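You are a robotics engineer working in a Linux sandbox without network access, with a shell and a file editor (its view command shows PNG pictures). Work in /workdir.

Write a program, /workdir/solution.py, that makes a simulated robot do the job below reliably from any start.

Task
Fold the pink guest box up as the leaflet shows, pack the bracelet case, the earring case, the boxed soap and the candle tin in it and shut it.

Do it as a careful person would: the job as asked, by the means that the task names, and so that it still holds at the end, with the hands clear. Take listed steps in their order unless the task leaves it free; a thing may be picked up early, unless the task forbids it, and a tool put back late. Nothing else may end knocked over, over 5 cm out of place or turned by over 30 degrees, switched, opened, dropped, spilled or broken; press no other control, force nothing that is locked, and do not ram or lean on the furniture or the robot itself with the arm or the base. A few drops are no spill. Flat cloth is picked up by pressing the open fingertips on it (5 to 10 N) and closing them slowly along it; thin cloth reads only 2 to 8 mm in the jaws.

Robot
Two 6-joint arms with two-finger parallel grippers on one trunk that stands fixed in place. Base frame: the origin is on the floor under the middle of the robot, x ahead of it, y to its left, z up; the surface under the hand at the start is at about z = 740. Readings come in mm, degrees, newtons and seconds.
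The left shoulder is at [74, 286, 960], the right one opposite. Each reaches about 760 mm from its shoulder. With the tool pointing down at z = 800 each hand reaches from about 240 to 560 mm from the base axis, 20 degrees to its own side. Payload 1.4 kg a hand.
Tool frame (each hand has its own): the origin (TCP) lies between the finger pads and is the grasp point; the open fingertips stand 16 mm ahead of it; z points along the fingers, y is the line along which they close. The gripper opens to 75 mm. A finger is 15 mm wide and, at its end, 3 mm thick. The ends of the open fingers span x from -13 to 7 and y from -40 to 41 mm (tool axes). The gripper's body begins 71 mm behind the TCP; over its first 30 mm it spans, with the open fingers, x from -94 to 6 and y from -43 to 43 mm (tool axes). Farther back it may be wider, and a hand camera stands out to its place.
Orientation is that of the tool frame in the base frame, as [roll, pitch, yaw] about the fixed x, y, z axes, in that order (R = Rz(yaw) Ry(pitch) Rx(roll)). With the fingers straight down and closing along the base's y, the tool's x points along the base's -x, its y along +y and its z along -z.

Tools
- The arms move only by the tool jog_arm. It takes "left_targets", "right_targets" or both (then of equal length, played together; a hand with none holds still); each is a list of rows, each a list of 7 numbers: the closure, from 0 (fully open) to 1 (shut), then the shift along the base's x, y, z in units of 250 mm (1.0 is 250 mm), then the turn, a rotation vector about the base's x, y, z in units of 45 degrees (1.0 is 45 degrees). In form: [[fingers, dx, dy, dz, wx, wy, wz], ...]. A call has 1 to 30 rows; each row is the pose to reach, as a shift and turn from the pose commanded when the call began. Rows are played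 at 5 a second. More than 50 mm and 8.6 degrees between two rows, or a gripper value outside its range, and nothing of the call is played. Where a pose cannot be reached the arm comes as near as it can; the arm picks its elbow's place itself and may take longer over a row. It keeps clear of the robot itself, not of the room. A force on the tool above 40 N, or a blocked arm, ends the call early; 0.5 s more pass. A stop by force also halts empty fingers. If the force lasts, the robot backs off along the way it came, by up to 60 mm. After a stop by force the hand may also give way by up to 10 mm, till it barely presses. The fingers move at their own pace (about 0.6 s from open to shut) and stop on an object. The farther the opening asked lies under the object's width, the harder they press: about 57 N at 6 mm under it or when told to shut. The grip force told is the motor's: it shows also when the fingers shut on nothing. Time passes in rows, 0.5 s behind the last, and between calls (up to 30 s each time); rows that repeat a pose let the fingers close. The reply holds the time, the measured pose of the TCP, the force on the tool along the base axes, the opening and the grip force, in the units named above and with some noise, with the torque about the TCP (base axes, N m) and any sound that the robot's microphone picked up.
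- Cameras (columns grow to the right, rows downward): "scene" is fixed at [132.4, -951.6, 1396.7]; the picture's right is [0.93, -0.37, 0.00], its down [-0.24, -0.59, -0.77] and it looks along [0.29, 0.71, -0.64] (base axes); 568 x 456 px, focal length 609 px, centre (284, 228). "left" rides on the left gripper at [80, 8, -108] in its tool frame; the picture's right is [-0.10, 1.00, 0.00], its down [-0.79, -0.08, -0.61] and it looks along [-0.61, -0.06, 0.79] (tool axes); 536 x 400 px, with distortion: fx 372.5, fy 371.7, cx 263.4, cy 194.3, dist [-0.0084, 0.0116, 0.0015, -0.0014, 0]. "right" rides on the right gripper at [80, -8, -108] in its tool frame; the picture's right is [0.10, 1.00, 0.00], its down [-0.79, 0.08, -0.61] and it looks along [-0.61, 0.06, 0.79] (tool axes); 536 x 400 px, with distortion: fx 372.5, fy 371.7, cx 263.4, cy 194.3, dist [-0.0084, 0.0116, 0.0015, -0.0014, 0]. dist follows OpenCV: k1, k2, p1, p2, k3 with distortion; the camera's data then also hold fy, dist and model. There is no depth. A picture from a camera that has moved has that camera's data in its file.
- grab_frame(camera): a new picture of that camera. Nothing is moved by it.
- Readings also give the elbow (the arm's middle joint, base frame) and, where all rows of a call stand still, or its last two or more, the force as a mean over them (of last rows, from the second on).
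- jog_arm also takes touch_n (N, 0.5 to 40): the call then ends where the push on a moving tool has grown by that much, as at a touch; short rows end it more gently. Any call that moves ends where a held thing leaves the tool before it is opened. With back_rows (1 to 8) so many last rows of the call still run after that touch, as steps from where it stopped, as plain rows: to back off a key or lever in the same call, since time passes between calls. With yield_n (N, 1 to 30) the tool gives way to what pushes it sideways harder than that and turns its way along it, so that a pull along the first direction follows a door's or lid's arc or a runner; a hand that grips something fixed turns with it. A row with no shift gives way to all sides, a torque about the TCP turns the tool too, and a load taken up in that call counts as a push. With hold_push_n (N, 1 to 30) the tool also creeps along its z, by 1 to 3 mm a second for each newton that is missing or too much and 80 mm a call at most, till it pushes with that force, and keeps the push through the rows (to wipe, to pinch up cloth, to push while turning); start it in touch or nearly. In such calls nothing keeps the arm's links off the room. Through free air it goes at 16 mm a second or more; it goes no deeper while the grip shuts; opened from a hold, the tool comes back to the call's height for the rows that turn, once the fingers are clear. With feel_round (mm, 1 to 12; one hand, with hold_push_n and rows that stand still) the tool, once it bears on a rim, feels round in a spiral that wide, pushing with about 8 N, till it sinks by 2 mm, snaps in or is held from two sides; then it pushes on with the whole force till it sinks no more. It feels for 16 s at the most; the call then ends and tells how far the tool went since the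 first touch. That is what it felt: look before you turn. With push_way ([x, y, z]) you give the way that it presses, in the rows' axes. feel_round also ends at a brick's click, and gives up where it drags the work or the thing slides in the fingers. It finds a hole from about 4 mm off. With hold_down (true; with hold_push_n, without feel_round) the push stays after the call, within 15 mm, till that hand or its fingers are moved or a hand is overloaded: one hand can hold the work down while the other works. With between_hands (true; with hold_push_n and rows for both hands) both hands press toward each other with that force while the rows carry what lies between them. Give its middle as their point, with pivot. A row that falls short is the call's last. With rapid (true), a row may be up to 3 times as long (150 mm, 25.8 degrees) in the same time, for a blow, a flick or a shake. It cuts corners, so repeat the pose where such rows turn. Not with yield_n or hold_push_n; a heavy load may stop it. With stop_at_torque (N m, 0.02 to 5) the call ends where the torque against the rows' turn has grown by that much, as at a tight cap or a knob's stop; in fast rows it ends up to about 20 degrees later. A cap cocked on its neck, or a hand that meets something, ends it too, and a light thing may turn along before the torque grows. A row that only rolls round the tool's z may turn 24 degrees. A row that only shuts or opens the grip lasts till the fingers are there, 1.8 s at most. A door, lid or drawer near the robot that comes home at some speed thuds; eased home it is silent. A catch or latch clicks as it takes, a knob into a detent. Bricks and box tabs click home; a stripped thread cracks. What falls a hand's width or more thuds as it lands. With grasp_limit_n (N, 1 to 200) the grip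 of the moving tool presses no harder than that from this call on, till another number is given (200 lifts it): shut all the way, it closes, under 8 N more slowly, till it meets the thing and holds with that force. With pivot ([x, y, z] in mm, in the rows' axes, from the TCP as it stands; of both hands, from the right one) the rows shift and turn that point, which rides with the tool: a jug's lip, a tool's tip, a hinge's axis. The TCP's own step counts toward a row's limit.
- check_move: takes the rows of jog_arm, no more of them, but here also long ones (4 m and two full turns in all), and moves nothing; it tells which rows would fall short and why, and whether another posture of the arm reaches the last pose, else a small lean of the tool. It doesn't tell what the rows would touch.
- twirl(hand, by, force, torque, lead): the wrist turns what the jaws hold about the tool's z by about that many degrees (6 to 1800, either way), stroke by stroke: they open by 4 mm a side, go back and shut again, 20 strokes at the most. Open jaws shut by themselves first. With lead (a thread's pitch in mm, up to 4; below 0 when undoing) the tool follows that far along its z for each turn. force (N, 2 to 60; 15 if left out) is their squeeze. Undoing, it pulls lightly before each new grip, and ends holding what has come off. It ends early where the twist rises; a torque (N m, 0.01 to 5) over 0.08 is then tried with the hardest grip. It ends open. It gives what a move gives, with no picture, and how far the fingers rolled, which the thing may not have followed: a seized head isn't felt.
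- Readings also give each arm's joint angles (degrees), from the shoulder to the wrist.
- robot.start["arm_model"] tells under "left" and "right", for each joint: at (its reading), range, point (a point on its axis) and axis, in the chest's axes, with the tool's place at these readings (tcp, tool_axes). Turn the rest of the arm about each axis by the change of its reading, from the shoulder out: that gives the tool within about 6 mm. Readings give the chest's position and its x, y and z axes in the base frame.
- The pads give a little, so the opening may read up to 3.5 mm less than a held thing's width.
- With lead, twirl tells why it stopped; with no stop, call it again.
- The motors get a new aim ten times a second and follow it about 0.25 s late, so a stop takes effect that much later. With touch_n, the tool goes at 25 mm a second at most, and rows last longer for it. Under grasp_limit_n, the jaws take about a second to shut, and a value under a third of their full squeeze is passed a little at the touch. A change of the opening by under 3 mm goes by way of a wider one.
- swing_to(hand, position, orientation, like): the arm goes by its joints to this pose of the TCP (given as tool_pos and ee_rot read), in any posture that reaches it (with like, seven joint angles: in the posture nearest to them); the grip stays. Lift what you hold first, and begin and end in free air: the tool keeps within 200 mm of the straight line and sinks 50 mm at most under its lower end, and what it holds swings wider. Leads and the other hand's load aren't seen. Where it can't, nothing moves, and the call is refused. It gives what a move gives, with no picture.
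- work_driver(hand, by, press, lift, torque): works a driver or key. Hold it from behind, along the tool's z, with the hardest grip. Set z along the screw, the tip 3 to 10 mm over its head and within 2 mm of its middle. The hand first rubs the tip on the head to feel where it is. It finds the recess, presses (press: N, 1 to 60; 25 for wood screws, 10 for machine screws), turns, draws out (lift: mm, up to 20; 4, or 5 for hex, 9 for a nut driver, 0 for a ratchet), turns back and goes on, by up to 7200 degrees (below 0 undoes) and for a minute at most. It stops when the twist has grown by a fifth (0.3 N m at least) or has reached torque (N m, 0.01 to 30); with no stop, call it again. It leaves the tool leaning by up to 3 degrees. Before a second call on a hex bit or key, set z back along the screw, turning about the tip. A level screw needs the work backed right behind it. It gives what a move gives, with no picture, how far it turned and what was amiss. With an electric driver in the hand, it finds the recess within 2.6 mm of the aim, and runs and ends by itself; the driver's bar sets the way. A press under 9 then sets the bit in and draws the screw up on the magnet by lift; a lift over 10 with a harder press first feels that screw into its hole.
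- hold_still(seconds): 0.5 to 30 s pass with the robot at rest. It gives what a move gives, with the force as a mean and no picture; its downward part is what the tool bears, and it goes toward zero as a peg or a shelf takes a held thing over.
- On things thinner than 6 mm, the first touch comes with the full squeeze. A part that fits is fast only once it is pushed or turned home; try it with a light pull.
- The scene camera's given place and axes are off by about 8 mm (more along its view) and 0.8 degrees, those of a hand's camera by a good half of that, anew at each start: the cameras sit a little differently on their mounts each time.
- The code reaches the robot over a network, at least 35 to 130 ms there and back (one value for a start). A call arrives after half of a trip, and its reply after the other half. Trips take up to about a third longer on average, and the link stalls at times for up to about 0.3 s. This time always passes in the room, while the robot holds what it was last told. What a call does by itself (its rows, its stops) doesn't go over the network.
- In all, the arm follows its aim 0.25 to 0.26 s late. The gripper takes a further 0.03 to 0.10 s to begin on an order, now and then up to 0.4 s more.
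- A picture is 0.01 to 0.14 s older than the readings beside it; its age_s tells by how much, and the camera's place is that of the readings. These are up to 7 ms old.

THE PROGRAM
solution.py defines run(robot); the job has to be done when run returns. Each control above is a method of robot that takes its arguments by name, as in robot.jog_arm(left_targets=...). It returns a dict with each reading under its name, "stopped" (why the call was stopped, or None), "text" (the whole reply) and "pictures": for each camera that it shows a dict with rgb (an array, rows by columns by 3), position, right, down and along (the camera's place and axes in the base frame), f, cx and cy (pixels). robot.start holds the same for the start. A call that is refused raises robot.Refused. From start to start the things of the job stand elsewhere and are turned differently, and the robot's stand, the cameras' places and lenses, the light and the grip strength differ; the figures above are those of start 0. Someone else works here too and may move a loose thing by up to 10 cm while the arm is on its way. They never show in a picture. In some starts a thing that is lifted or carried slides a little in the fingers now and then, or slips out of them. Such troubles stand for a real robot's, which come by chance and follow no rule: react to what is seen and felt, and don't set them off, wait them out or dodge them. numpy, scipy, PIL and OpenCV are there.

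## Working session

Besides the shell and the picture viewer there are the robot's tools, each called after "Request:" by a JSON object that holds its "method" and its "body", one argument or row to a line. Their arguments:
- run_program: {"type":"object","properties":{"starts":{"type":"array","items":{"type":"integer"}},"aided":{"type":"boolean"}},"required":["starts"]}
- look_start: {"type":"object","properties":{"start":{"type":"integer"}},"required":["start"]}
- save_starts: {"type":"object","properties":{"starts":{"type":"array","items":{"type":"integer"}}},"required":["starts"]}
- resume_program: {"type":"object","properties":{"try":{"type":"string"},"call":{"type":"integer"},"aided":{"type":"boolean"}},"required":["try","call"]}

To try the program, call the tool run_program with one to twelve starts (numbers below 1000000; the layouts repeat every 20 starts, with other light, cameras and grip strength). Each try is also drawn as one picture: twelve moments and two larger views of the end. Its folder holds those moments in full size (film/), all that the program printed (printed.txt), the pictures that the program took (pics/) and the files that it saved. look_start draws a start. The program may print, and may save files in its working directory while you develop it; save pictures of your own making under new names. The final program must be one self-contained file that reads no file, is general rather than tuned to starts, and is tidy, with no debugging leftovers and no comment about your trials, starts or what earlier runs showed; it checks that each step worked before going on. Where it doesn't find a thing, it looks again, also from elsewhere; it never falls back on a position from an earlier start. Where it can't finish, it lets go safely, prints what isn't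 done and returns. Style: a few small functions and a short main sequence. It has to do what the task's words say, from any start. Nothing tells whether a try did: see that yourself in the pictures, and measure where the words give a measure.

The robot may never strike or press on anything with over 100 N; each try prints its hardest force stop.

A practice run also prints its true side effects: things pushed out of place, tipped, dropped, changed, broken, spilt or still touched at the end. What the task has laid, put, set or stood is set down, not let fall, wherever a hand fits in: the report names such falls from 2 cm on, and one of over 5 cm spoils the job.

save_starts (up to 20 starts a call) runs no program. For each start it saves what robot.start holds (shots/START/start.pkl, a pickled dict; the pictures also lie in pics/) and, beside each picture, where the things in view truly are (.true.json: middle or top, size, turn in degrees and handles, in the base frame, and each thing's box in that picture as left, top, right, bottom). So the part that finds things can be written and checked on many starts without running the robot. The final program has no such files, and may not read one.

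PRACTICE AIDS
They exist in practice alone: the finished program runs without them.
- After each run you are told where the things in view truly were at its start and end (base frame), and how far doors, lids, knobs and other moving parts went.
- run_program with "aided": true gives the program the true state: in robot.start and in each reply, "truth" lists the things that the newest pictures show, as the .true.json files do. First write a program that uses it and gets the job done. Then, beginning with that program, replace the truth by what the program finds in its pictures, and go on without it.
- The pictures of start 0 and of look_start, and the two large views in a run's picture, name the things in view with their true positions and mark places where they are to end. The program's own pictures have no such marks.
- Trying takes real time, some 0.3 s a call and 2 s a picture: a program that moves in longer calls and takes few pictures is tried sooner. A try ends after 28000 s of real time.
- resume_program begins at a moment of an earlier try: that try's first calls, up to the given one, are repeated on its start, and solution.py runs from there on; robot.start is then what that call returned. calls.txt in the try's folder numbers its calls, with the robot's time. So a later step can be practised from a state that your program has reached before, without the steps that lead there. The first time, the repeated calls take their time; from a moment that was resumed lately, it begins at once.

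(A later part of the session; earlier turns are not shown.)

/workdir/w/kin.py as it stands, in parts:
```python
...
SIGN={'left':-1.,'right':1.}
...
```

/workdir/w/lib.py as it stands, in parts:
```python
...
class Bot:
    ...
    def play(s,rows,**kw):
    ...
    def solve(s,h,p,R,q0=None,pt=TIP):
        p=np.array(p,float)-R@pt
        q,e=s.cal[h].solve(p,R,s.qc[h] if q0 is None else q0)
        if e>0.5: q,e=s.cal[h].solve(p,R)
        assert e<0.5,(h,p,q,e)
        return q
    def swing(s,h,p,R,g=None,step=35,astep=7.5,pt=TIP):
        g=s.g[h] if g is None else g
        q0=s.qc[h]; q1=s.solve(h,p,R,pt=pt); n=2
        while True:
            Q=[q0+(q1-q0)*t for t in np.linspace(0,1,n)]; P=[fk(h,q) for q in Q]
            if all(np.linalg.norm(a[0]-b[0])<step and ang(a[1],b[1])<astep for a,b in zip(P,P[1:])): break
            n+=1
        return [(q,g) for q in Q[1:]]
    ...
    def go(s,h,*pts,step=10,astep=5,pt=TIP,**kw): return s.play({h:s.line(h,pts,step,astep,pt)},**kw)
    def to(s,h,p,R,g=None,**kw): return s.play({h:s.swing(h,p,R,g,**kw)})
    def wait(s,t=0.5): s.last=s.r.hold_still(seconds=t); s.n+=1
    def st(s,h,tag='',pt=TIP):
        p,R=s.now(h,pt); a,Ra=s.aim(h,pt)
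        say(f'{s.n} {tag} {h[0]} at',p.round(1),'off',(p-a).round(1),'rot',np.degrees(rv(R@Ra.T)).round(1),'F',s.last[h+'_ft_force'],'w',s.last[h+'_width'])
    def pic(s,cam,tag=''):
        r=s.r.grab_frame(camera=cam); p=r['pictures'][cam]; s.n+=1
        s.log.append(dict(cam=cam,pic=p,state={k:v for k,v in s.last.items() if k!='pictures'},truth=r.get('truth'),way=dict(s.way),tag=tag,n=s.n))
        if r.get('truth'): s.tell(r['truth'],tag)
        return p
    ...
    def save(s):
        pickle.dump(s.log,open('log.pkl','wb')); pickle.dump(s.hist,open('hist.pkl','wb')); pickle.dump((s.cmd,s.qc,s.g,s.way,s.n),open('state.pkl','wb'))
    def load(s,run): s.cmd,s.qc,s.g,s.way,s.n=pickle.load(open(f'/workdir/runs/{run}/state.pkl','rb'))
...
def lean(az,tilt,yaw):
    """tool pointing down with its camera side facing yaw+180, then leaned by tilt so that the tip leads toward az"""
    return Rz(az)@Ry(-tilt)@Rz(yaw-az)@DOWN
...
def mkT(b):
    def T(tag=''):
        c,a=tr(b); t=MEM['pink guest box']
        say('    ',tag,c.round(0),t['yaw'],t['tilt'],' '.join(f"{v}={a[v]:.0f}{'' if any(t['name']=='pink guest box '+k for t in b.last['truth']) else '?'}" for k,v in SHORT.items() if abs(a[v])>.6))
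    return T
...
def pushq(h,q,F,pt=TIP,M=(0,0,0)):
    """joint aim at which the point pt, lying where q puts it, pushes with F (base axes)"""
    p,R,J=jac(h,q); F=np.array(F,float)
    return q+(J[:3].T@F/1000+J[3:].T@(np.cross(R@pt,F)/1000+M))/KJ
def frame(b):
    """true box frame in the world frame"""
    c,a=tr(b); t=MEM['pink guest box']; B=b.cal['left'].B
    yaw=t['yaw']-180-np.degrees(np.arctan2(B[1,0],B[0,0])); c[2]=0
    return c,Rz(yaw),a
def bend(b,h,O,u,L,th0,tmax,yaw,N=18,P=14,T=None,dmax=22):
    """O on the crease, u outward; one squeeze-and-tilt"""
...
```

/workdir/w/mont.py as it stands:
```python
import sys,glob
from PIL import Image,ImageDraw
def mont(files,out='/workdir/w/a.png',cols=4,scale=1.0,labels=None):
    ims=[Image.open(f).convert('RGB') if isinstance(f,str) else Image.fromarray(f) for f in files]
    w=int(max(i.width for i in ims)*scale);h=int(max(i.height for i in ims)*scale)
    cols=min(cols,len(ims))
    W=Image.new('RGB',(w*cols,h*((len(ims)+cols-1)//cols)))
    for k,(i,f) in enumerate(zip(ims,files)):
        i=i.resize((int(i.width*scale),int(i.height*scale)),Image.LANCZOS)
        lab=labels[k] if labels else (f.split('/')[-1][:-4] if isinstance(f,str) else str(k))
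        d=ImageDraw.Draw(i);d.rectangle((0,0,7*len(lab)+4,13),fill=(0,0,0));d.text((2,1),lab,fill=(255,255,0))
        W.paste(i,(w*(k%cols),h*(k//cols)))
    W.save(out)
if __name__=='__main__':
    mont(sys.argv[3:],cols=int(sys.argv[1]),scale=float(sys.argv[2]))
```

```bash
cd /workdir; cat solution.py; cat w/dry.py; cat w/last.sh; cat w/vis0.py; cat w/cal.py
```

```text
import sys; sys.path.insert(0,'/workdir/w')
from lib import *
def run(robot):
    C=pickle.load(open('/workdir/w/C.pkl','rb')); b=Bot(robot,{h:C['003_start6',h] for h in SIGN}); T=mkT(b)
    try:
        b.g['right']=1
        b.to('right',[-150,-30,70],lean(90,25,90),1)
        c,B,a=frame(b); RL=lean(-90,38,-90); H=c+B@[55,-10,0]
        b.to('left',H+[0,0,40],RL,1); b.go('left',(H+[0,0,2],),step=9)
        qh=b.solve('left',H,RL)
        b.play({'left':[(pushq('left',qh,[0,0,-n]),1) for n in (4,8,12,16)]}); b.st('left'); T()
        def row(th,F=1):
            t=np.radians(th); d=np.array([-np.cos(t),0,np.sin(t)]); n=np.array([np.sin(t),0,np.cos(t)])
            k=np.clip((th-80)/30,0,1); p=(53*d+[-7,0,-14])*(1-k)+k*(40*d-3*n)
            q=b.solve('right',c+B@(p+[-86.5,-30,-1]),lean(90,25,90))
            return pushq('right',q,F*(3*n-(3*d if th<70 else 0))),1
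        for top,hold in ((90,0),(130,0),(176,0),(176,20)):
            c,B,a=frame(b); t0=a['Sn']-12
            b.play({'right':[row(t,0) for t in np.linspace(t0-6,t0,3)]}) if top>90 else b.go('right',(c+B@[-150,-30,8],),step=12)
            b.play({'right':[row(t) for t in np.linspace(t0+6,top,int((top-t0)/8))]}); b.st('right',top); T('top')
            if hold: b.wait(hold); T('held')
            b.play({'right':[row(t,0) for t in np.linspace(top,top*.35,int(top/16))]}); T('set')
            b.wait(4); T()
        b.wait(20); T()
        b.pic('scene')
    finally: b.save()
"""kinematic dry run: python3 w/dry.py START"""
import sys,os,pickle,json,glob,runpy; sys.path.insert(0,'/workdir/w')
from kin import *
class Fake:
    class Refused(Exception): pass
    def __init__(s,n):
        s.start=pickle.load(open(f'/workdir/shots/{n}/start.pkl','rb')); T={}
        for f in glob.glob(f'/workdir/shots/{n}/pics/*.true.json'):
            d=json.load(open(f))
            for t in (d if isinstance(d,list) else d['things']): T[t['name']]=t
        if len(sys.argv)>2: T['pink guest box']['centre'][0]+=float(sys.argv[2])
        s.start['truth']=list(T.values()); s.r={k:v for k,v in s.start.items()}; s.r['text']=''; s.r['stopped']=None
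        s.cmd={h:pose(s.r,h) for h in SIGN}
    def jog_arm(s,left_targets=None,right_targets=None,rapid=False,**kw):
        for h,rows in (('left',left_targets),('right',right_targets)):
            if not rows: continue
            p0,R0=s.cmd[h]; pp,RR=p0,R0; q=joints(s.r,h)
            for i,w in enumerate(rows):
                p=p0+np.array(w[1:4])*250; R=rot(np.array(w[4:])*np.pi/4)@R0; k=3 if rapid else 1
                assert 0<=w[0]<=1,(h,i,w)
                assert np.linalg.norm(p-pp)<50*k and np.degrees(np.linalg.norm(rv(R@RR.T)))<8.6*k,('row too long',h,i,np.linalg.norm(p-pp),np.degrees(np.linalg.norm(rv(R@RR.T))))
                q,e=ik(h,p,R,q); pp,RR=p,R
                if e>1: print('REACH',h,i,q,e)
            s.cmd[h]=(p,R); s.r=dict(s.r); s.r[h+'_tool_pos']=list(p); s.r[h+'_ee_rot']=list(Rot.from_matrix(R).as_euler('xyz',degrees=True)); s.r[h+'_joint angles']=list(np.insert(q,2,0)); s.r[h+'_width']=75*(1-w[0])
        return s.r
    def hold_still(s,seconds): return s.r
    def grab_frame(s,camera): return s.r
os.makedirs('/tmp/runs',exist_ok=True); os.chdir('/tmp/runs'); open('log.txt','w')
runpy.run_path('/workdir/solution.py')['run'](Fake(int(sys.argv[1]))); print('dry ok')
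#!/bin/bash
# last.sh [cols scale [nth]] : log and montage of the newest run
cd /workdir; r=$(ls -d runs/* | sort -V | tail -1); echo $r; cat $r/log.txt | tail -${TAILN:-70}; grep -A30 Traceback $r/printed.txt | tail -8
f=$(ls $r/pics/*.png | grep -v '/000_' | tail -${3:-16}); [ -n "$f" ] && python3 w/mont.py ${1:-4} ${2:-0.7} $f; date +%T
import numpy as np, cv2
from scipy import ndimage as ndi
from kin import *
HALF=[(0,202),(29,202),(30,205),(62,205),(63,202),(80,202),(84,146),(84,146),(88,147.5),(128,147.5),(138.5,128),(138.5,88),(140,88),(140,-88),(138.5,-88),(138.5,-128),(128,-147.5),(88,-147.5),(84,-148),(100,-157),(116,-176),(128,-198),(128,-295),(84,-312),(84,-319),(78,-319),(67,-364),(0,-364)]
def camT(pic):
    R=np.array([pic['right'],pic['down'],pic['along']],float).T
    u,_,v=np.linalg.svd(R); return np.array(pic['position'],float),u@v
def project(pic,p,R,X):
    c=(X-p)@R; z=np.maximum(c[:,2],1); x=c[:,0]/z; y=c[:,1]/z
    k1,k2,p1,p2,_=pic.get('dist',np.zeros(5)); r=np.minimum(x*x+y*y,2); s=1+k1*r+k2*r*r
    return np.c_[pic['f']*(x*s+2*p1*x*y+p2*(r+2*x*x))+pic['cx'],pic.get('fy',pic['f'])*(y*s+p1*(r+2*y*y)+2*p2*x*y)+pic['cy']]
def rays(pic,R,uv):
    K=np.array([[pic['f'],0,pic['cx']],[0,pic.get('fy',pic['f']),pic['cy']],[0,0,1]])
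    n=cv2.undistortPoints(np.asarray(uv,float).reshape(-1,1,2),K,np.asarray(pic.get('dist',np.zeros(5)),float)).reshape(-1,2)
    return np.c_[n,np.ones(len(n))]@R.T
def onplane(pic,p,R,uv,z):
    d=rays(pic,R,uv); return p+d*((z-p[2])/d[:,2])[:,None]
def sample(img,uv): return ndi.map_coordinates(img,[uv[...,1],uv[...,0]],order=1,cval=np.nan)
def chans(pic):
    a=cv2.GaussianBlur(pic['rgb'].astype(np.float32),(0,0),0.7)
    pink=cv2.GaussianBlur(a[...,0]+a[...,2]-2*a[...,1],(0,0),0.6); lum=a.mean(2)
    dark=(a.max(2)<112)&(pink<26)
    dark=ndi.binary_opening(dark,np.ones((9,9)))
    bad=ndi.binary_dilation(dark,iterations=5)
    pink[bad]=np.nan; lum[bad]=np.nan
    return pink,lum
def segs_to_points(segs,step=4):
    X=[];T=[];K=[];I=[]
    for i,(a,b,k) in enumerate(segs):
        a=np.array(a,float);b=np.array(b,float);L=np.linalg.norm(b-a)
        if L<6: continue
        for t in np.linspace(2.5,L-2.5,max(1,int(L/step))):
            for m in (1,-1):
                d=(b-a)/L; x=a+d*t
                n=np.array([-d[1],d[0]])
                X.append([x[0]*m,x[1],0]);T.append([n[0]*m,n[1],0]);K.append(k);I.append(i)
    return np.array(X),np.array(T),np.array(K),np.array(I)
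def measure(pic,ch,p,R,X,N,K,rng):
    """offset in px along the image normal; N points outward of the pink"""
    pink,lum=ch
    uv=project(pic,p,R,X); tn=project(pic,p,R,X+np.cross(N,[0,0,1]))-uv; out=project(pic,p,R,X+N)-uv
    n=np.c_[-tn[:,1],tn[:,0]]; n/=np.linalg.norm(n,axis=1)[:,None]+1e-9; sc=(n*out).sum(1); n*=np.sign(sc)[:,None]; sc=abs(sc)
    tn/=np.linalg.norm(tn,axis=1)[:,None]+1e-9
    s=np.arange(-rng-5,rng+5.1,0.5)
    G=uv[:,None]+n[:,None]*s[None,:,None]
    P=sum(sample(pink,G+tn[:,None]*o) for o in (-1.5,0,1.5))/3; Lm=sum(sample(lum,G+tn[:,None]*o) for o in (-3,-1.5,0,1.5,3))/5
    Pf=np.nan_to_num(P);Lf=np.where(np.isnan(Lm),np.nanmean(Lm),Lm)
    edge=-ndi.gaussian_filter1d(Pf,2,axis=1,order=1)*5/30
    slit=ndi.gaussian_filter1d(Lf,3,axis=1,order=2)*25/15
    crease=ndi.gaussian_filter1d(Lf,4,axis=1,order=2)*16/1.0
    S=np.where((K==0)[:,None],edge,np.where((K==1)[:,None],slit,crease))
    inv=ndi.maximum_filter1d(np.isnan(P)|np.isnan(Lm),13,axis=1); S[inv]=0; S[:,:10]=0;S[:,-10:]=0
    j=np.argmax(S*np.exp(-(s/(1.5*rng))**2),1).clip(1,len(s)-2); i=np.arange(len(j))
    a,b,c=S[i,j-1],S[i,j],S[i,j+1]
    off=s[j]+0.5*np.clip(0.5*(a-c)/np.minimum(a-2*b+c,-1e-6),-1,1)
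    ok=(b>0.45)&(a>0)&(c>0)&(((X-p)@R)[:,2]>30)
    return uv+n*off[:,None],n,ok,sc
def fitpose(pic,ch,p,R,X,N,K,ranges=(40,40,25,15,8,5,3,3),prior=(25,0.1)):
    p0,R0=p.copy(),R.copy()
    for rng in ranges:
        m,n,ok,sc=measure(pic,ch,p,R,X,N,K,rng)
        if rng>8: ok&=K<2
        for it in range(4):
            f=lambda d: ((project(pic,p+d[:3],rot(d[3:])@R,X[ok])-m[ok])*n[ok]).sum(1)
            r=f(np.zeros(6)); J=np.array([(f(np.eye(6)[k]*e)-r)/e for k,e in enumerate([.1]*3+[1e-3]*3)]).T
            sg=max(0.4,rng/8); w=1/(1+(r/sg)**2)/sg**2*np.where(K[ok]==2,0.3,1)/10
            Pm=np.diag([prior[0]**-2]*3+[prior[1]**-2]*3); H=J.T@(J*w[:,None])+Pm
            d=-np.linalg.solve(H,J.T@(w*r)+Pm@np.r_[p-p0,rv(R@R0.T)])
            p=p+d[:3];R=rot(d[3:])@R
    return p,R,H,(m,n,ok,sc,r)
from vis0 import *
LASH=np.array([-.155,-.03,-.03,-.07,-.04,-.04])
def mount0(h):
    s=SIGN[h]; r=np.array([0.097*s,0.9953,0]); a=np.array([-0.607,0.0592*s,0.7925]); a-=r*(a@r); a/=np.linalg.norm(a)
    return np.array([80,-8*s,-108.]),np.array([r,np.cross(a,r),a]).T
def grav(h,q):
    p,R,A,P=fk(h,q,True)
    pts=np.array([(P[1]+P[2])/2,(P[2]+P[3])/2,P[3],P[4],p+R@[-44,0,-100]]); w=np.array([1.3,1.0,.4,.4,0.8])*-9.81e-3
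    return np.array([sum(np.cross(A[j],pts[k]-P[j])[2]*w[k] for k in range(max(0,j-1),5)) for j in range(6)])
SD=np.array([8,8,8,1.2,1.2,1.2, .5,2,2,3,3,3, 5,5,5,.45,.45,.45, 0.001,.1,.2,.7,.7,0.001])
class Cal:
    def __init__(s,h,c,B): s.h=h; s.c=np.array(c,float); s.B=B; s.x=np.zeros(24); s.obs=[]
    def base(s,x):
        R=rot(np.radians(x[3:6]))@s.B.T
        return x[:3]-R@s.c,R
    def tool(s,q,way=0,x=None,g=None):
        x=s.x if x is None else x
        p,R=fk(s.h,q+x[6:12]+x[18:]*(grav(s.h,q) if g is None else g)+LASH*way); t,B=s.base(x)
        return B@p+t,B@R
    def mount(s,x=None):
        x=s.x if x is None else x
        mp,mR=mount0(s.h); return mp+x[12:15],rot(np.radians(x[15:18]))@mR
    def camera(s,q,way=0,x=None,g=None):
        p,R=s.tool(q,way,x,g); mp,mR=s.mount(x); return p+R@mp,R@mR
    def qpic(s,pic,q0):
        p,R=camT(pic); mp,mR=mount0(s.h); R=R@mR.T
        return ik(s.h,p-R@mp,R,q0)[0]
    def add(s,q,way,p,R,H):
        C=np.linalg.inv(H)+np.diag([.35**2]*3+[np.radians(.09)**2]*3)
        s.obs.append((q,way,grav(s.h,q),p,R,np.linalg.cholesky(np.linalg.inv(C)).T))
    def res(s,x):
        out=[]
        for q,way,g,p,R,W in s.obs:
            cp,cR=s.camera(q,way,x,g); out.append(W@np.r_[cp-p,rv(cR@R.T)])
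        return np.array(out)
    def fit(s,its=4,extra=None):
        for it in range(its):
            w=np.ones(len(s.obs)) if it<1 else 1/np.sqrt(1+(s.res(s.x)**2).sum(1)/20)
            f=lambda x: np.r_[(s.res(x)*w[:,None]).ravel(),x/SD,extra(x) if extra else []]
            r=f(s.x); J=np.array([(f(s.x+e*.01)-r)/.01 for e in np.eye(24)]).T
            s.x=s.x-np.linalg.lstsq(J,r,rcond=None)[0]
        s.cov=np.linalg.inv(J.T@J)
        return np.sqrt((s.res(s.x)**2).mean(1))
    def solve(s,p,R,q0=None):
        t,B=s.base(s.x); q,e=ik(s.h,B.T@(p-t),B.T@R,None if q0 is None else q0+s.x[6:12])
        q=q-s.x[6:12]; return q-s.x[18:]*grav(s.h,q),e
```

View /workdir/start0/pics/000_scene.png

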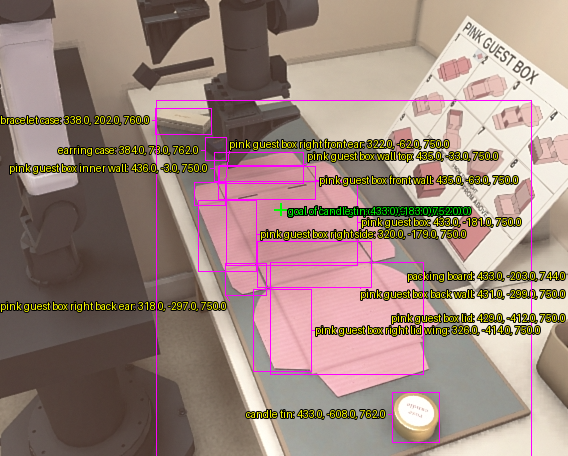

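```bash
cd /workdir; ls shots shots/6 shots/6/pics pics runs/021_start6 runs/021_start6/film; cat shots/6/pics/000_scene.true.json | python3 -c "
import json,sys
d=json.load(sys.stdin)
for t in (d if isinstance(d,list) else d['things']): print(t)
"; cat runs/021_start6/log.txt | tail -60
```

```text
pics:

runs/021_start6:
calls.txt
film
film.png
hist.pkl
log.pkl
log.txt
pics
printed.txt
solution.py
state.pkl

runs/021_start6/film:
00_0s.png
01_6s.png
02_11s.png
03_23s.png
04_29s.png
05_34s.png
06_39s.png
07_44s.png
08_50s.png
09_63s.png
10_69s.png
11_73s.png

shots:
0
1
10
11
12
13
14
15
16
17
18
19
2
3
4
5
6
7
8
9

shots/6:
pics
start.pkl

shots/6/pics:
000_left.json
000_left.png
000_left.true.json
000_right.json
000_right.png
000_right.true.json
000_scene.json
000_scene.png
000_scene.true.json
{'name': 'pink guest box', 'centre': [448.0, -28.0, 750.0], 'size': [173.0, 183.0, 3.0], 'yaw': 179.0, 'tilt': 0, 'foot_top_z': [749.0, 752.0], 'box': [212, 181, 316, 280]}
{'name': 'bracelet case', 'centre': [542.0, 348.0, 760.0], 'size': [115.0, 40.0, 22.0], 'yaw': -179.0, 'tilt': 0, 'foot_top_z': [749.0, 771.0], 'box': [105, 116, 137, 159]}
{'name': 'pink guest box inside', 'top': [448.0, -30.0, 752.0], 'size': [146.0, 146.0], 'yaw': 179.0}
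{'name': 'earring case', 'centre': [311.0, 179.0, 762.0], 'size': [46.0, 46.0, 26.0], 'yaw': -176.0, 'tilt': 0, 'foot_top_z': [749.0, 775.0], 'box': [139, 247, 167, 273]}
{'name': 'boxed soap', 'centre': [405.0, 372.0, 760.0], 'size': [65.0, 42.0, 22.0], 'yaw': 118.0, 'tilt': 0, 'foot_top_z': [749.0, 771.0], 'box': [70, 188, 82, 199]}
{'name': 'candle tin', 'centre': [414.0, -431.0, 762.0], 'size': [54.0, 54.0, 26.0], 'yaw': -20.0, 'tilt': 0, 'foot_top_z': [749.0, 775.0], 'box': [426, 285, 454, 310]}
{'name': 'pink guest box right front ear', 'centre': [338.0, 92.0, 750.0], 'handles': [[343.0, 114.0, 750.0]], 'moves': 'turns', 'axis': [1.0, -0.02, 0.0], 'pivot': [336.0, 63.0, 750.0], 'now': -0.0, 'shut_open': [90.0, 0.0], 'box': [181, 247, 213, 276]}
{'name': 'pink guest box lid flap', 'centre': [441.0, -368.0, 750.0], 'handles': [[441.0, -383.0, 750.0]], 'moves': 'turns', 'axis': [-1.0, 0.02, 0.0], 'pivot': [441.0, -346.0, 750.0], 'now': 0.0, 'shut_open': [90.0, 0.0], 'box': [394, 241, 430, 310]}
{'name': 'pink guest box inner wall', 'centre': [452.0, 149.0, 750.0], 'handles': [[453.0, 168.0, 750.0]], 'moves': 'turns', 'axis': [1.0, -0.02, 0.0], 'pivot': [452.0, 123.0, 750.0], 'now': 0.0, 'shut_open': [90.0, 0.0], 'box': [170, 169, 213, 243]}
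{'name': 'pink guest box wall top', 'centre': [451.0, 120.0, 750.0], 'moves': 'turns', 'axis': [1.0, -0.02, 0.0], 'pivot': [451.0, 117.0, 750.0], 'now': -0.0, 'shut_open': [90.0, 0.0], 'box': [187, 175, 216, 244]}
{'name': 'pink guest box right lid wing', 'centre': [340.0, -261.0, 750.0], 'handles': [[324.0, -273.0, 750.0]], 'moves': 'turns', 'axis': [0.02, 1.0, 0.0], 'pivot': [361.0, -258.0, 750.0], 'now': 0.0, 'shut_open': [90.0, 0.0], 'box': [318, 286, 389, 327]}
{'name': 'pink guest box front wall', 'centre': [451.0, 90.0, 750.0], 'moves': 'turns', 'axis': [1.0, -0.02, 0.0], 'pivot': [450.0, 64.0, 750.0], 'now': -0.0, 'shut_open': [90.0, 0.0], 'box': [189, 174, 238, 253]}
{'name': 'pink guest box right side', 'centre': [335.0, -26.0, 750.0], 'moves': 'turns', 'axis': [0.02, 1.0, 0.0], 'pivot': [362.0, -26.0, 750.0], 'now': 0.0, 'shut_open': [90.0, 0.0], 'box': [205, 254, 291, 302]}
{'name': 'pink guest box lid', 'centre': [443.0, -259.0, 750.0], 'moves': 'turns', 'axis': [-1.0, 0.02, 0.0], 'pivot': [445.0, -173.0, 750.0], 'now': 0.0, 'shut_open': [90.0, 0.0], 'box': [316, 215, 413, 311]}
{'name': 'packing board', 'centre': [448.0, -50.0, 744.0], 'size': [880.0, 310.0, 9.0], 'yaw': -91.0, 'tilt': 0, 'foot_top_z': [740.0, 749.0], 'box': [65, 114, 483, 364]}
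{'name': 'pink guest box left front ear', 'centre': [564.0, 87.0, 750.0], 'handles': [[554.0, 110.0, 750.0]], 'moves': 'turns', 'axis': [1.0, -0.02, 0.0], 'pivot': [564.0, 58.0, 750.0], 'now': -0.0, 'shut_open': [90.0, 0.0], 'box': [215, 156, 247, 181]}
      [-55.   1.  -1.] 177.0 0 
7 shut r at [-164.9  -62.7   -4.4] off [27.1 10.3 24.2] rot [ 0.6 -6.6  0.3] F [-0.2, -0.1, 16.9] w 69.0
      [-57.   1.  -2.] 177.0 0 
8 top r at [-152.5  -61.5   10.8] off [-15.3  -7.9  42. ] rot [-3.5  3.9 -1.5] F [-5.3, -2.9, 15.3] w 49.5
     top [-55.   1.  -2.] 177.0 0 Sn=17
     eased [-55.   1.  -2.] 177.0 0 Sn=17
     set [-55.   1.  -2.] 177.0 0 Sn=17
14 shut r at [-161.9  -63.5   -4.2] off [26.2  9.6 24.9] rot [ 0.8 -6.5  0.5] F [-0.9, -0.6, 15.3] w 66.5
      [-55.   1.  -2.] 177.0 0 Sn=18
15 top r at [-155.2  -62.    12.2] off [-23.6  -8.3  45. ] rot [-3.7  5.5 -1.8] F [3.2, 3.9, 14.0] w 52.1
     top [-47.   1.  -2.] 177.0 0 Sn=45
     eased [-44.   1.  -2.] 177.0 0 Sn=26
     set [-39.   1.  -1.] 177.0 0 Sn=24
21 shut r at [-143.9  -62.1   -4.4] off [28.1 11.1 26.9] rot [ 0.9 -7.   0.5] F [-1.3, -1.4, 16.2] w 67.6
      [-40.   1.  -2.] 177.0 0 Sn=24
22 top r at [-135.4  -61.    13.1] off [-20.5  -7.1  48.1] rot [-3.8  4.  -1.9] F [-7.9, -1.1, 8.2] w 56.4
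     top [-37.   1.  -1.] 177.0 0 Sn=64
     eased [-29.   1.  -2.] 177.0 0 Sn=39
     set [-24.   1.  -2.] 177.0 0 Sn=30
28 shut r at [-127.9  -61.2   -4.4] off [29.1 11.9 29. ] rot [ 0.9 -7.3  0.7] F [2.2, 1.8, 15.1] w 62.3
      [-24.   1.  -2.] 177.0 0 Sn=30
29 top r at [-121.8  -60.7   10.6] off [-24.7  -6.8  50. ] rot [-3.7  5.1 -1.8] F [-0.1, 1.9, 13.3] w 46.4
     top [-19.   2.  -2.] 177.0 0 Sn=68
     eased [-17.   2.  -2.] 177.0 0 Sn=52
     set [-10.   1.  -2.] 177.0 0 Sn=33
35 shut r at [-112.6  -63.1   -4.5] off [30.8 10.8 30.8] rot [ 0.8 -7.3  0.6] F [-3.7, -2.8, 17.1] w 62.0
      [-11.   1.  -2.] 177.0 0 Sn=34
36 top r at [-114.   -61.8   10.6] off [-30.6  -6.9  52.3] rot [-3.7  7.3 -2. ] F [6.2, 4.1, 12.5] w 39.6
     top [-11.   1.  -2.] 177.0 0 Sn=73
     eased [-10.   1.  -2.] 177.0 0 Sn=63
     set [ 6.  0. -2.] 177.0 0 Sn=35
42 shut r at [-94.5 -62.3  -4.9] off [34.  12.4 32.7] rot [ 0.8 -8.   0.9] F [-2.5, -3.2, 16.3] w 53.7
      [ 5.  0. -2.] 177.0 0 Sn=45
```

```bash
cd /workdir; cat runs/021_start6/solution.py; head -12 runs/021_start6/log.txt; cat runs/021_start6/calls.txt | head -20; for r in 007 008 009 010 011 012 013 014 015 016 017 018 019 020; do echo "== $r"; grep -o 'Sn=[0-9.]*\|Sf=[0-9.]*\|I=[0-9.]*' runs/${r}_start6/log.txt | tr '\n' ' '; echo; done
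```

```text
import sys; sys.path.insert(0,'/workdir/w')
from lib import *
def run(robot):
    C=pickle.load(open('/workdir/w/C.pkl','rb')); b=Bot(robot,{h:C['003_start6',h] for h in SIGN}); T=mkT(b)
    try:
        b.play({'right':b.swing('right',[150,-80,40],lean(0,22,0),0),'left':b.swing('left',[-100,330,200],DOWN,0)})
        b.go('right',([150,-80,-5],),step=9)
        b.go('right',([75,-80,-5],),step=5); T()
        b.go('right',([85,-80,50],),step=12)
        for k in range(7):
            c,B,a=frame(b)
            if a['Sn']>88: break
            bend(b,'right',c+B@[-86.5,-65,0],B@[-1,0,0],53,a['Sn'],33,90+np.degrees(np.arctan2(B[1,0],B[0,0])),T=T)
        b.wait(10); T(); b.wait(20); T()
        b.pic('scene')
    finally: b.save()
      [-55.   1.  -1.] 177.0 0 
7 shut r at [-164.9  -62.7   -4.4] off [27.1 10.3 24.2] rot [ 0.6 -6.6  0.3] F [-0.2, -0.1, 16.9] w 69.0
      [-57.   1.  -2.] 177.0 0 
8 top r at [-152.5  -61.5   10.8] off [-15.3  -7.9  42. ] rot [-3.5  3.9 -1.5] F [-5.3, -2.9, 15.3] w 49.5
     top [-55.   1.  -2.] 177.0 0 Sn=17
     eased [-55.   1.  -2.] 177.0 0 Sn=17
     set [-55.   1.  -2.] 177.0 0 Sn=17
14 shut r at [-161.9  -63.5   -4.2] off [26.2  9.6 24.9] rot [ 0.8 -6.5  0.5] F [-0.9, -0.6, 15.3] w 66.5
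      [-55.   1.  -2.] 177.0 0 Sn=18
15 top r at [-155.2  -62.    12.2] off [-23.6  -8.3  45. ] rot [-3.7  5.5 -1.8] F [3.2, 3.9, 14.0] w 52.1
     top [-47.   1.  -2.] 177.0 0 Sn=45
     eased [-44.   1.  -2.] 177.0 0 Sn=26
1 4.1 s jog_arm
2 5.7 s jog_arm
3 9.4 s jog_arm
4 11.0 s jog_arm
5 14.3 s jog_arm
6 16.6 s jog_arm
7 17.8 s jog_arm
8 19.6 s jog_arm
9 21.2 s jog_arm
10 22.6 s jog_arm
11 24.0 s jog_arm
12 25.2 s jog_arm
13 27.5 s jog_arm
14 28.7 s jog_arm
15 30.5 s jog_arm
16 32.5 s jog_arm
17 33.9 s jog_arm
18 35.3 s jog_arm
19 36.8 s jog_arm
20 39.0 s jog_arm
== 007
Sn=0 Sf=0 I= Sn=0 Sf=0 I= Sn=0 Sf=0 I= Sn=0 Sf=0 I= Sn=0 Sf=0 I= Sn=0 Sf=0 I= Sn=0 Sf=0 I= Sn=0 Sf=0 I= Sn=0 Sf=0 I= Sn=0 Sf=0 I= Sn=0 Sf=0 I= Sn=0 Sf=0 I= Sn=0 Sf=0 I= Sn=0 Sf=0 I= Sn=0 Sf=0 I= 
== 008
Sn= Sf=0 I= Sn= Sf=0 I= Sn=1 Sf=0 I= Sn=1 Sf=0 I= Sn=1 Sf=0 I= Sn=1 Sf=0 I= Sn=1 Sf=0 I= Sn=1 Sf=0 I= Sn=1 Sf=0 I= Sn=1 Sf=0 I= Sn=0 Sf=0 I= Sn=0 Sf=0 I= Sn=0 Sf=0 I= Sn=0 Sf=0 I= Sn=0 Sf=0 I= Sn=0 Sf=0 I= Sn=0 Sf=0 I= Sn=0 Sf=0 I= Sn=0 Sf=0 I= Sn=0 Sf=0 I= Sn=0 Sf=0 I= Sn=0 Sf=0 I= Sn=0 Sf=0 I= Sn=0 Sf=0 I= Sn=0 Sf=0 I= 
== 009
Sn=0.0 Sf=0.0 Sn=0.0 Sf=0.0 I= Sn=0.0 Sf=0.0 I= Sn= Sf=0.0 I= Sn=0.0 Sf=0.0 I= Sn=0.0 Sf=0.0 I= Sn=0.0 Sf=0.0 I= Sn=0.0 Sf=0.0 I= Sn=0.0 Sf=0.0 I= 
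== 010
Sn=0.0 Sf=0.0 
== 011
Sn=0.8 Sf=1.1 
== 012
Sn=1.3 Sf=0.0 I= 
== 013
Sn=0.0 I= 
== 014
Sn=0.6 Sf=0.1 I= 
== 015

== 016
Sn=5.3 Sf=0.1 I= Sn=3.7 Sf=0.1 I=0.0 
== 017

== 018

== 019
Sn=28.2 Sf=0.1 
== 020
```

View /workdir/runs/021_start6/film.png

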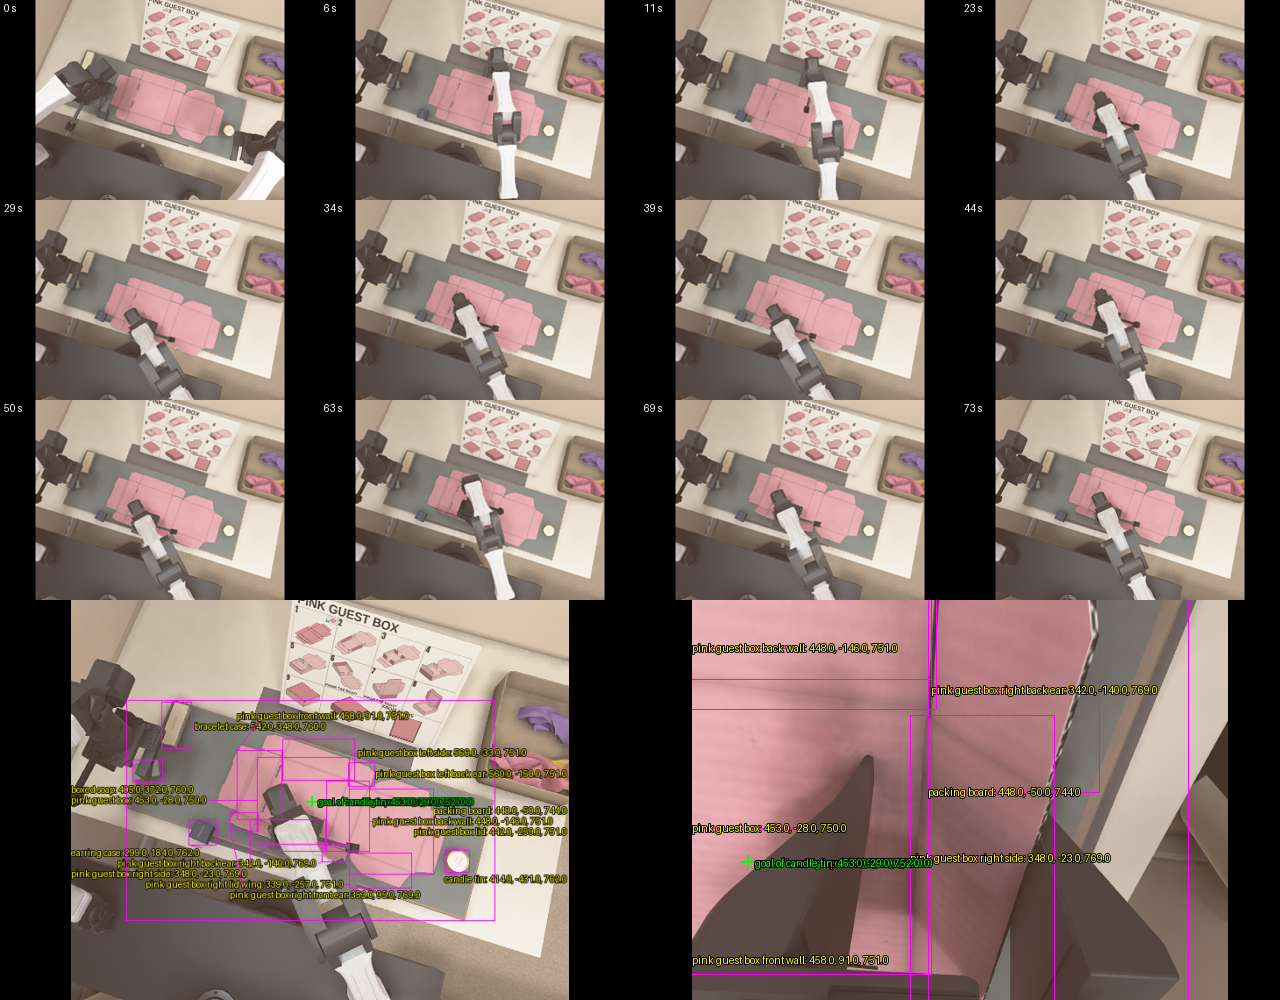

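```bash
cd /workdir; cat > solution.py <<'E'
import sys; sys.path.insert(0,'/workdir/w')
from lib import *
def run(robot):
    C=pickle.load(open('/workdir/w/C.pkl','rb')); b=Bot(robot,{h:C['003_start17',h] for h in SIGN}); T=mkT(b)
    try:
        RL=lean(-90,20,-90); c,B,a=frame(b); H=c+B@[-20,110,0]
        b.play({'left':b.swing('left',H+[0,0,40],RL,.3),'right':b.swing('right',[90,-80,120],lean(0,0,90),0)})
        b.go('left',(H+[0,0,2],),step=9); qh=b.solve('left',H,RL)
        b.play({'left':[(pushq('left',qh,[0,0,-n]),.3) for n in (4,8,12,16)]}); b.st('left'); T()
        for k in range(4):
            c,B,a=frame(b)
            if a['Sf']>18: break
            bend(b,'right',c+B@[86.5,-65,0],B@[1,0,0],53,a['Sf'],33,90+np.degrees(np.arctan2(B[1,0],B[0,0])),T=T)
        RR=lean(90,20,90)
        def row(th,F=1):
            t=np.radians(th); d=np.array([np.cos(t),0,np.sin(t)]); n=np.array([-np.sin(t),0,np.cos(t)])
            k=np.clip((th-70)/40,0,1); p=(53*d+[6,0,-14])*(1-k)+k*(40*d-4*n)
            q=b.solve('right',c+B@(p+[86.5,-40,-1]),RR)
            return pushq('right',q,F*(2*n-(3*d if th<70 else 0))),1
        b.to('right',c+[152,-40,70],RR,1)
        b.go('right',(c+B@[152,-40,5],),step=12)
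        t0=18
        for top,hold in ((90,0),(90,20),(130,0),(130,20),(172,0),(172,20)):
            c,B,a=frame(b)
            b.play({'right':[row(t) for t in np.linspace(t0,top,int((top-t0)/7))]}); b.st('right',top); T('top')
            if hold: b.wait(hold); T('held')
            t0=top*.35
            b.play({'right':[row(t,0) for t in np.linspace(top,t0,int(top/12))]}); b.st('right',top); T('set')
            b.wait(4); T()
        b.wait(20); T()
        b.pic('scene')
    finally: b.save()
E
python3 w/dry.py 17
```

```text
dry ok
```

Request:
{"method": "run_program", "body": {
  "starts": [17],
  "aided": true
}}

```text
start 17: the program ran to its end; ended at 176 s after 42 calls; force stops 0; side effects: guest box front is still touched; picture: runs/023_start17/film.png
truly, at the start (base frame, mm): pink guest box middle [348.0, -28.0, 750.0], turned 180.0 degrees; bracelet case middle [478.0, 340.0, 760.0], turned 69.0 degrees; pink guest box inside top [348.0, -30.0, 752.0], turned 180.0 degrees; earring case middle [278.0, 437.0, 753.0], turned -94.0 degrees; boxed soap middle [210.0, 180.0, 760.0], turned 60.0 degrees; candle tin middle [366.0, -557.0, 753.0], turned 57.0 degrees; pink guest box inner wall middle [348.0, 149.0, 750.0], turned to 0.0 degrees (shut 90.0, open 0.0); pink guest box wall top middle [348.0, 120.0, 750.0], turned to -0.0 degrees (shut 90.0, open 0.0); pink guest box front wall middle [348.0, 90.0, 750.0], turned to -0.0 degrees (shut 90.0, open 0.0); pink guest box lid flap middle [348.0, -368.0, 750.0], turned to 0.0 degrees (shut 90.0, open 0.0); pink guest box right front ear middle [235.0, 89.0, 750.0], turned to -0.0 degrees (shut 90.0, open 0.0); pink guest box left front ear middle [461.0, 89.0, 750.0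], turned to -0.0 degrees (shut 90.0, open 0.0); pink guest box right lid wing middle [245.0, -263.0, 750.0], turned to 0.0 degrees (shut 90.0, open 0.0); pink guest box lid middle [348.0, -260.0, 750.0], turned to 0.0 degrees (shut 90.0, open 0.0); pink guest box right side middle [235.0, -28.0, 750.0], turned to 0.0 degrees (shut 90.0, open 0.0); packing board middle [348.0, -50.0, 744.0], turned -90.0 degrees
truly, at the end (base frame, mm): pink guest box middle [343.0, -29.0, 751.0], turned 178.0 degrees; bracelet case middle [478.0, 340.0, 760.0], turned 69.0 degrees; pink guest box inside top [343.0, -31.0, 752.0], turned 178.0 degrees; earring case middle [278.0, 437.0, 753.0], turned -94.0 degrees; boxed soap middle [210.0, 180.0, 760.0], turned 60.0 degrees; candle tin middle [366.0, -557.0, 753.0], turned 57.0 degrees; pink guest box front wall middle [347.0, 89.0, 750.0], turned to 0.1 degrees (shut 90.0, open 0.0); pink guest box wall top middle [347.0, 119.0, 750.0], turned to 0.5 degrees (shut 90.0, open 0.0); pink guest box left side middle [442.0, -32.0, 775.0], turned to 63.9 degrees (shut 90.0, open 0.0); pink guest box inner wall middle [348.0, 148.0, 751.0], turned to -0.0 degrees (shut 90.0, open 0.0); pink guest box left back ear middle [438.0, -149.0, 775.0], turned to 0.0 degrees (shut 90.0, open 0.0); pink guest box right front ear middle [234.0, 92.0, 751.0], turned to 1.3 degrees (shut 90.0, open 0.0); pink guest box left front ear middle [445.0, 86.0, 774.0], turned to -0.1 degrees (shut 90.0, open 0.0); packing board middle [348.0, -50.0, 744.0], turned -90.0 degrees; pink guest box back wall middle [340.0, -147.0, 751.0], turned to -0.3 degrees (shut 90.0, open 0.0); pink guest box right side middle [230.0, -26.0, 751.0], turned to 0.0 degrees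 (shut 90.0, open 0.0)
truly, parts that move: pink guest box inner wall turns from 90 (shut) to 0 (open) degrees: 0 at the start, 0 to 0 on the way, -0 at the end; pink guest box wall top turns from 90 (shut) to 0 (open) degrees: -0 at the start, -0 to 0.5 on the way, 0.5 at the end; pink guest box front wall turns from 90 (shut) to 0 (open) degrees: -0 at the start, -0.1 to 1.8 on the way, 0.1 at the end; pink guest box lid flap turns from 90 (shut) to 0 (open) degrees: 0 at the start, 0 to 0 on the way, 0 at the end; pink guest box right front ear turns from 90 (shut) to 0 (open) degrees: -0 at the start, -0 to 1.8 on the way, 1.3 at the end; pink guest box left front ear turns from 90 (shut) to 0 (open) degrees: -0 at the start, -0.7 to -0 on the way, -0.1 at the end; pink guest box right lid wing turns from 90 (shut) to 0 (open) degrees: 0 at the start, 0 to 0 on the way, 0 at the end; pink guest box lid turns from 90 (shut) to 0 (open) degrees: 0 at the start, 0 to 0 on the way, 0 at the end
```

```bash
cd /workdir; w/last.sh
```

```text
runs/023_start17
3  l at [-21.2 113.4  -0.4] off [ 31.8 -27.4  28. ] rot [-5.7 -5.8  0. ] F [-3.5, 1.1, 16.5] w 52.8
      [ 0.  0. -2.] 180.0 0 
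6 shut r at [105.8 -66.9  -5. ] off [18.3  5.9 45.5] rot [ 0.7 -3.7 -0.3] F [0.5, -0.3, 15.5] w 67.7
      [ 0.  0. -2.] 180.0 0 
7 top r at [ 93.5 -68.   11.9] off [57.9 28.6 53.4] rot [  4.3 -13.4   0.1] F [0.9, 1.9, 16.0] w 58.2
     top [ 0.  0. -2.] 180.0 0 Sf=9
     eased [ 0.  0. -2.] 180.0 0 Sf=9
     set [ 0.  0. -2.] 180.0 0 Sf=9
13 shut r at [104.  -64.5  -5.2] off [17.2  8.3 45.2] rot [ 0.6 -3.8 -0.1] F [1.6, 0.9, 16.4] w 68.8
      [ 0.  0. -2.] 180.0 0 Sf=9
14 top r at [ 95.9 -66.2  12. ] off [60.4 30.3 53. ] rot [  4.6 -13.9   0.2] F [0.1, -0.5, 15.4] w 58.5
     top [ 0.  0. -2.] 180.0 0 Sf=52
     eased [ 0.  0. -2.] 180.0 0 Sf=30
     set [ 0.  0. -2.] 180.0 0 Sf=24
20 90 r at [107.1 -40.   39. ] off [30.8  2.   4.3] rot [ 1.4 -5.9  0. ] F [6.4, 0.5, -1.1] w 0.1
     top [-1.  0.  1.] 180.0 2 Sf=72 Efn=2 Eff=-1 F=2 B=-2
21 90 r at [137.6 -38.9  14.3] off [-0.1  1.1  1.6] rot [-0.2 -0.4  0.1] F [-5.2, -1.0, 0.7] w 0.1
     set [-1. -1. -1.] 180.0 0 Sf=34 Efn=1
      [-1. -1. -1.] 180.0 0 Sf=34 Efn=1
23 90 r at [102.4 -37.8  37.8] off [27.1  5.1  3.2] rot [ 1.8 -5.1  0.5] F [6.9, 1.5, -0.4] w 0.1
     top [-1. -1. -1.] 180.0 0 Sf=77 Efn=1 B=-1
     held [-2. -1. -1.] 179.0 0 Sf=77 Efn=1 B=-1
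25 90 r at [136.6 -39.4  14.1] off [-0.1  1.6  1.4] rot [ 0.  -0.3  0.1] F [-4.8, -1.2, 0.6] w 0.1
     set [-3. -1. -1.] 179.0 0 Sf=44 Efn=1
      [-2. -1. -1.] 179.0 0 Sf=44 Efn=1
27 130 r at [ 77.6 -41.   31.8] off [31.   5.4  6.1] rot [ 1.8 -5.8  0.4] F [6.3, 1.0, -0.9] w 0.1
     top [-3. -1.  1.] 179.0 1 Sf=104 Efn=1 F=1 B=-2
28 130 r at [126.1 -42.2  24.1] off [-0.8  1.1  1.3] rot [-0.1 -0.4  0.2] F [-5.1, -0.8, 0.6] w 0.1
     set [-3. -1. -1.] 179.0 0 Sf=52 Efn=1
      [-3. -1. -1.] 179.0 0 Sf=52 Efn=1
30 130 r at [ 75.5 -42.   33.9] off [30.   4.5  8.2] rot [ 1.6 -5.9  0.2] F [5.7, -0.4, 1.2] w 0.1
     top [-3. -1. -2.] 179.0 0 Sf=104 Efn=1
     held [-4. -1. -2.] 179.0 0 Sf=104 Efn=1
32 130 r at [125.2 -41.8  24.5] off [-0.7  1.5  1.7] rot [-0.1 -0.5  0.2] F [-2.9, 0.2, 0.4] w 0.1
     set [-4. -1. -1.] 179.0 0 Sf=61 Efn=1
      [-4. -1. -1.] 179.0 0 Sf=61 Efn=1
34 172 r at [ 75.6 -40.9  21.3] off [39.7  5.2 18.5] rot [ 1.5 -7.8 -0.2] F [3.0, -0.9, 4.5] w 0.1
     top [-4. -1. -2.] 179.0 0 Sf=109 Efn=1
35 172 r at [113.4 -42.4  32.9] off [-0.7  0.7  1.9] rot [-0.1 -0.4  0.1] F [-5.4, -2.7, 0.5] w 0.1
     set [-4. -1. -1.] 179.0 0 Sf=62 Efn=1
      [-4. -1. -1.] 179.0 0 Sf=62 Efn=1
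37 172 r at [ 74.7 -38.3  23.9] off [38.7  7.9 21. ] rot [ 2.7 -7.6 -0.1] F [3.1, -0.2, 5.2] w 0.1
     top [-4. -1. -2.] 179.0 0 Sf=108 Efn=1
     held [-5. -1. -2.] 179.0 0 Sf=109 Efn=1
39 172 r at [113.4 -41.8  32. ] off [-0.7  1.3  1. ] rot [-0.  -0.3  0. ] F [-4.7, -1.2, 1.3] w 0.1
     set [-5. -1. -1.] 178.0 0 Sf=64 Efn=1
      [-5. -1. -1.] 178.0 0 Sf=64 Efn=1
      [-5. -1. -1.] 178.0 0 Sf=64 Efn=1
42  TRUE box [-5. -1. -1.] yaw 178.0 tilt 0 Sn=0.0 Sf=63.9 Efn=1.3 Eff=-0.1 Ebf=0.0 F=0.1 T=0.5 I=-0.0 B=-0.3
17:32:35
```

```bash
cd /workdir; python3 - <<'E'
s=open('solution.py').read()
s=s.replace("k*(40*d-4*n)","k*(44*d-4*n)").replace("F*(2*n-(3*d if th<70 else 0))","F*((3+th/40)*n-(3*d if th<70 else 0))")
s=s.replace("for top,hold in ((90,0),(90,20),(130,0),(130,20),(172,0),(172,20)):","for top,hold in ((130,0),(150,0),(172,0),(172,5),(172,20)):")
s=s.replace("b.wait(4); T()\n","pass\n").replace("b.wait(20); T()\n","b.wait(10); T()\n")
s=s.replace("[row(t,0) for t in np.linspace(top,t0,int(top/12))]","[row(t,(t-t0)/(top-t0)) for t in np.linspace(top,t0,int(top/12))]")
s=s.replace("[row(t) for t in np.linspace(t0,top,int((top-t0)/7))]","[row(t,min(1,(t-t0)/30)) for t in np.linspace(t0,top,int((top-t0)/7))]")
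open('solution.py','w').write(s)
E
python3 w/dry.py 17
```

```text
dry ok
```

Request:
{"method": "run_program", "body": {
  "starts": [17],
  "aided": true
}}

```text
start 17: the program ran to its end; ended at 103 s after 33 calls; force stops 0; side effects: guest box front is still touched; picture: runs/024_start17/film.png
truly, at the start (base frame, mm): pink guest box middle [348.0, -28.0, 750.0], turned 180.0 degrees; bracelet case middle [478.0, 340.0, 760.0], turned 69.0 degrees; pink guest box inside top [348.0, -30.0, 752.0], turned 180.0 degrees; earring case middle [278.0, 437.0, 753.0], turned -94.0 degrees; boxed soap middle [210.0, 180.0, 760.0], turned 60.0 degrees; candle tin middle [366.0, -557.0, 753.0], turned 57.0 degrees; pink guest box inner wall middle [348.0, 149.0, 750.0], turned to 0.0 degrees (shut 90.0, open 0.0); pink guest box wall top middle [348.0, 120.0, 750.0], turned to -0.0 degrees (shut 90.0, open 0.0); pink guest box front wall middle [348.0, 90.0, 750.0], turned to -0.0 degrees (shut 90.0, open 0.0); pink guest box lid flap middle [348.0, -368.0, 750.0], turned to 0.0 degrees (shut 90.0, open 0.0); pink guest box right front ear middle [235.0, 89.0, 750.0], turned to -0.0 degrees (shut 90.0, open 0.0); pink guest box left front ear middle [461.0, 89.0, 750.0], turned to -0.0 degrees (shut 90.0, open 0.0); pink guest box right lid wing middle [245.0, -263.0, 750.0], turned to 0.0 degrees (shut 90.0, open 0.0); pink guest box lid middle [348.0, -260.0, 750.0], turned to 0.0 degrees (shut 90.0, open 0.0); pink guest box right side middle [235.0, -28.0, 750.0], turned to 0.0 degrees (shut 90.0, open 0.0); packing board middle [348.0, -50.0, 744.0], turned -90.0 degrees
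truly, at the end (base frame, mm): pink guest box middle [346.0, -29.0, 750.0], turned 179.0 degrees; bracelet case middle [478.0, 340.0, 760.0], turned 69.0 degrees; pink guest box inside top [346.0, -30.0, 752.0], turned 179.0 degrees; earring case middle [278.0, 437.0, 753.0], turned -94.0 degrees; boxed soap middle [210.0, 180.0, 760.0], turned 60.0 degrees; candle tin middle [366.0, -557.0, 753.0], turned 57.0 degrees; pink guest box front wall middle [347.0, 90.0, 750.0], turned to -0.0 degrees (shut 90.0, open 0.0); pink guest box wall top middle [348.0, 119.0, 750.0], turned to 0.4 degrees (shut 90.0, open 0.0); pink guest box left side middle [436.0, -30.0, 777.0], turned to 81.9 degrees (shut 90.0, open 0.0); pink guest box inner wall middle [348.0, 149.0, 751.0], turned to -0.0 degrees (shut 90.0, open 0.0); pink guest box left back ear middle [435.0, -147.0, 777.0], turned to -1.3 degrees (shut 90.0, open 0.0); pink guest box right front ear middle [234.0, 90.0, 751.0], turned to 1.2 degrees (shut 90.0, open 0.0); pink guest box left front ear middle [438.0, 88.0, 777.0], turned to -1.3 degrees (shut 90.0, open 0.0); packing board middle [348.0, -50.0, 744.0], turned -90.0 degrees; pink guest box back wall middle [344.0, -147.0, 751.0], turned to 0.0 degrees (shut 90.0, open 0.0); pink guest box right side middle [233.0, -27.0, 751.0], turned to 0.0 degrees (shut 90.0, open 0.0)
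truly, parts that move: pink guest box inner wall turns from 90 (shut) to 0 (open) degrees: 0 at the start, 0 to 0 on the way, -0 at the end; pink guest box wall top turns from 90 (shut) to 0 (open) degrees: -0 at the start, -0 to 0.4 on the way, 0.4 at the end; pink guest box front wall turns from 90 (shut) to 0 (open) degrees: -0 at the start, -0.1 to -0 on the way, -0 at the end; pink guest box lid flap turns from 90 (shut) to 0 (open) degrees: 0 at the start, 0 to 0 on the way, 0 at the end; pink guest box right front ear turns from 90 (shut) to 0 (open) degrees: -0 at the start, -0 to 1.3 on the way, 1.2 at the end; pink guest box left front ear turns from 90 (shut) to 0 (open) degrees: -0 at the start, -7.8 to -0 on the way, -1.3 at the end; pink guest box right lid wing turns from 90 (shut) to 0 (open) degrees: 0 at the start, 0 to 0 on the way, 0 at the end; pink guest box lid turns from 90 (shut) to 0 (open) degrees: 0 at the start, 0 to 0 on the way, 0 at the end
```

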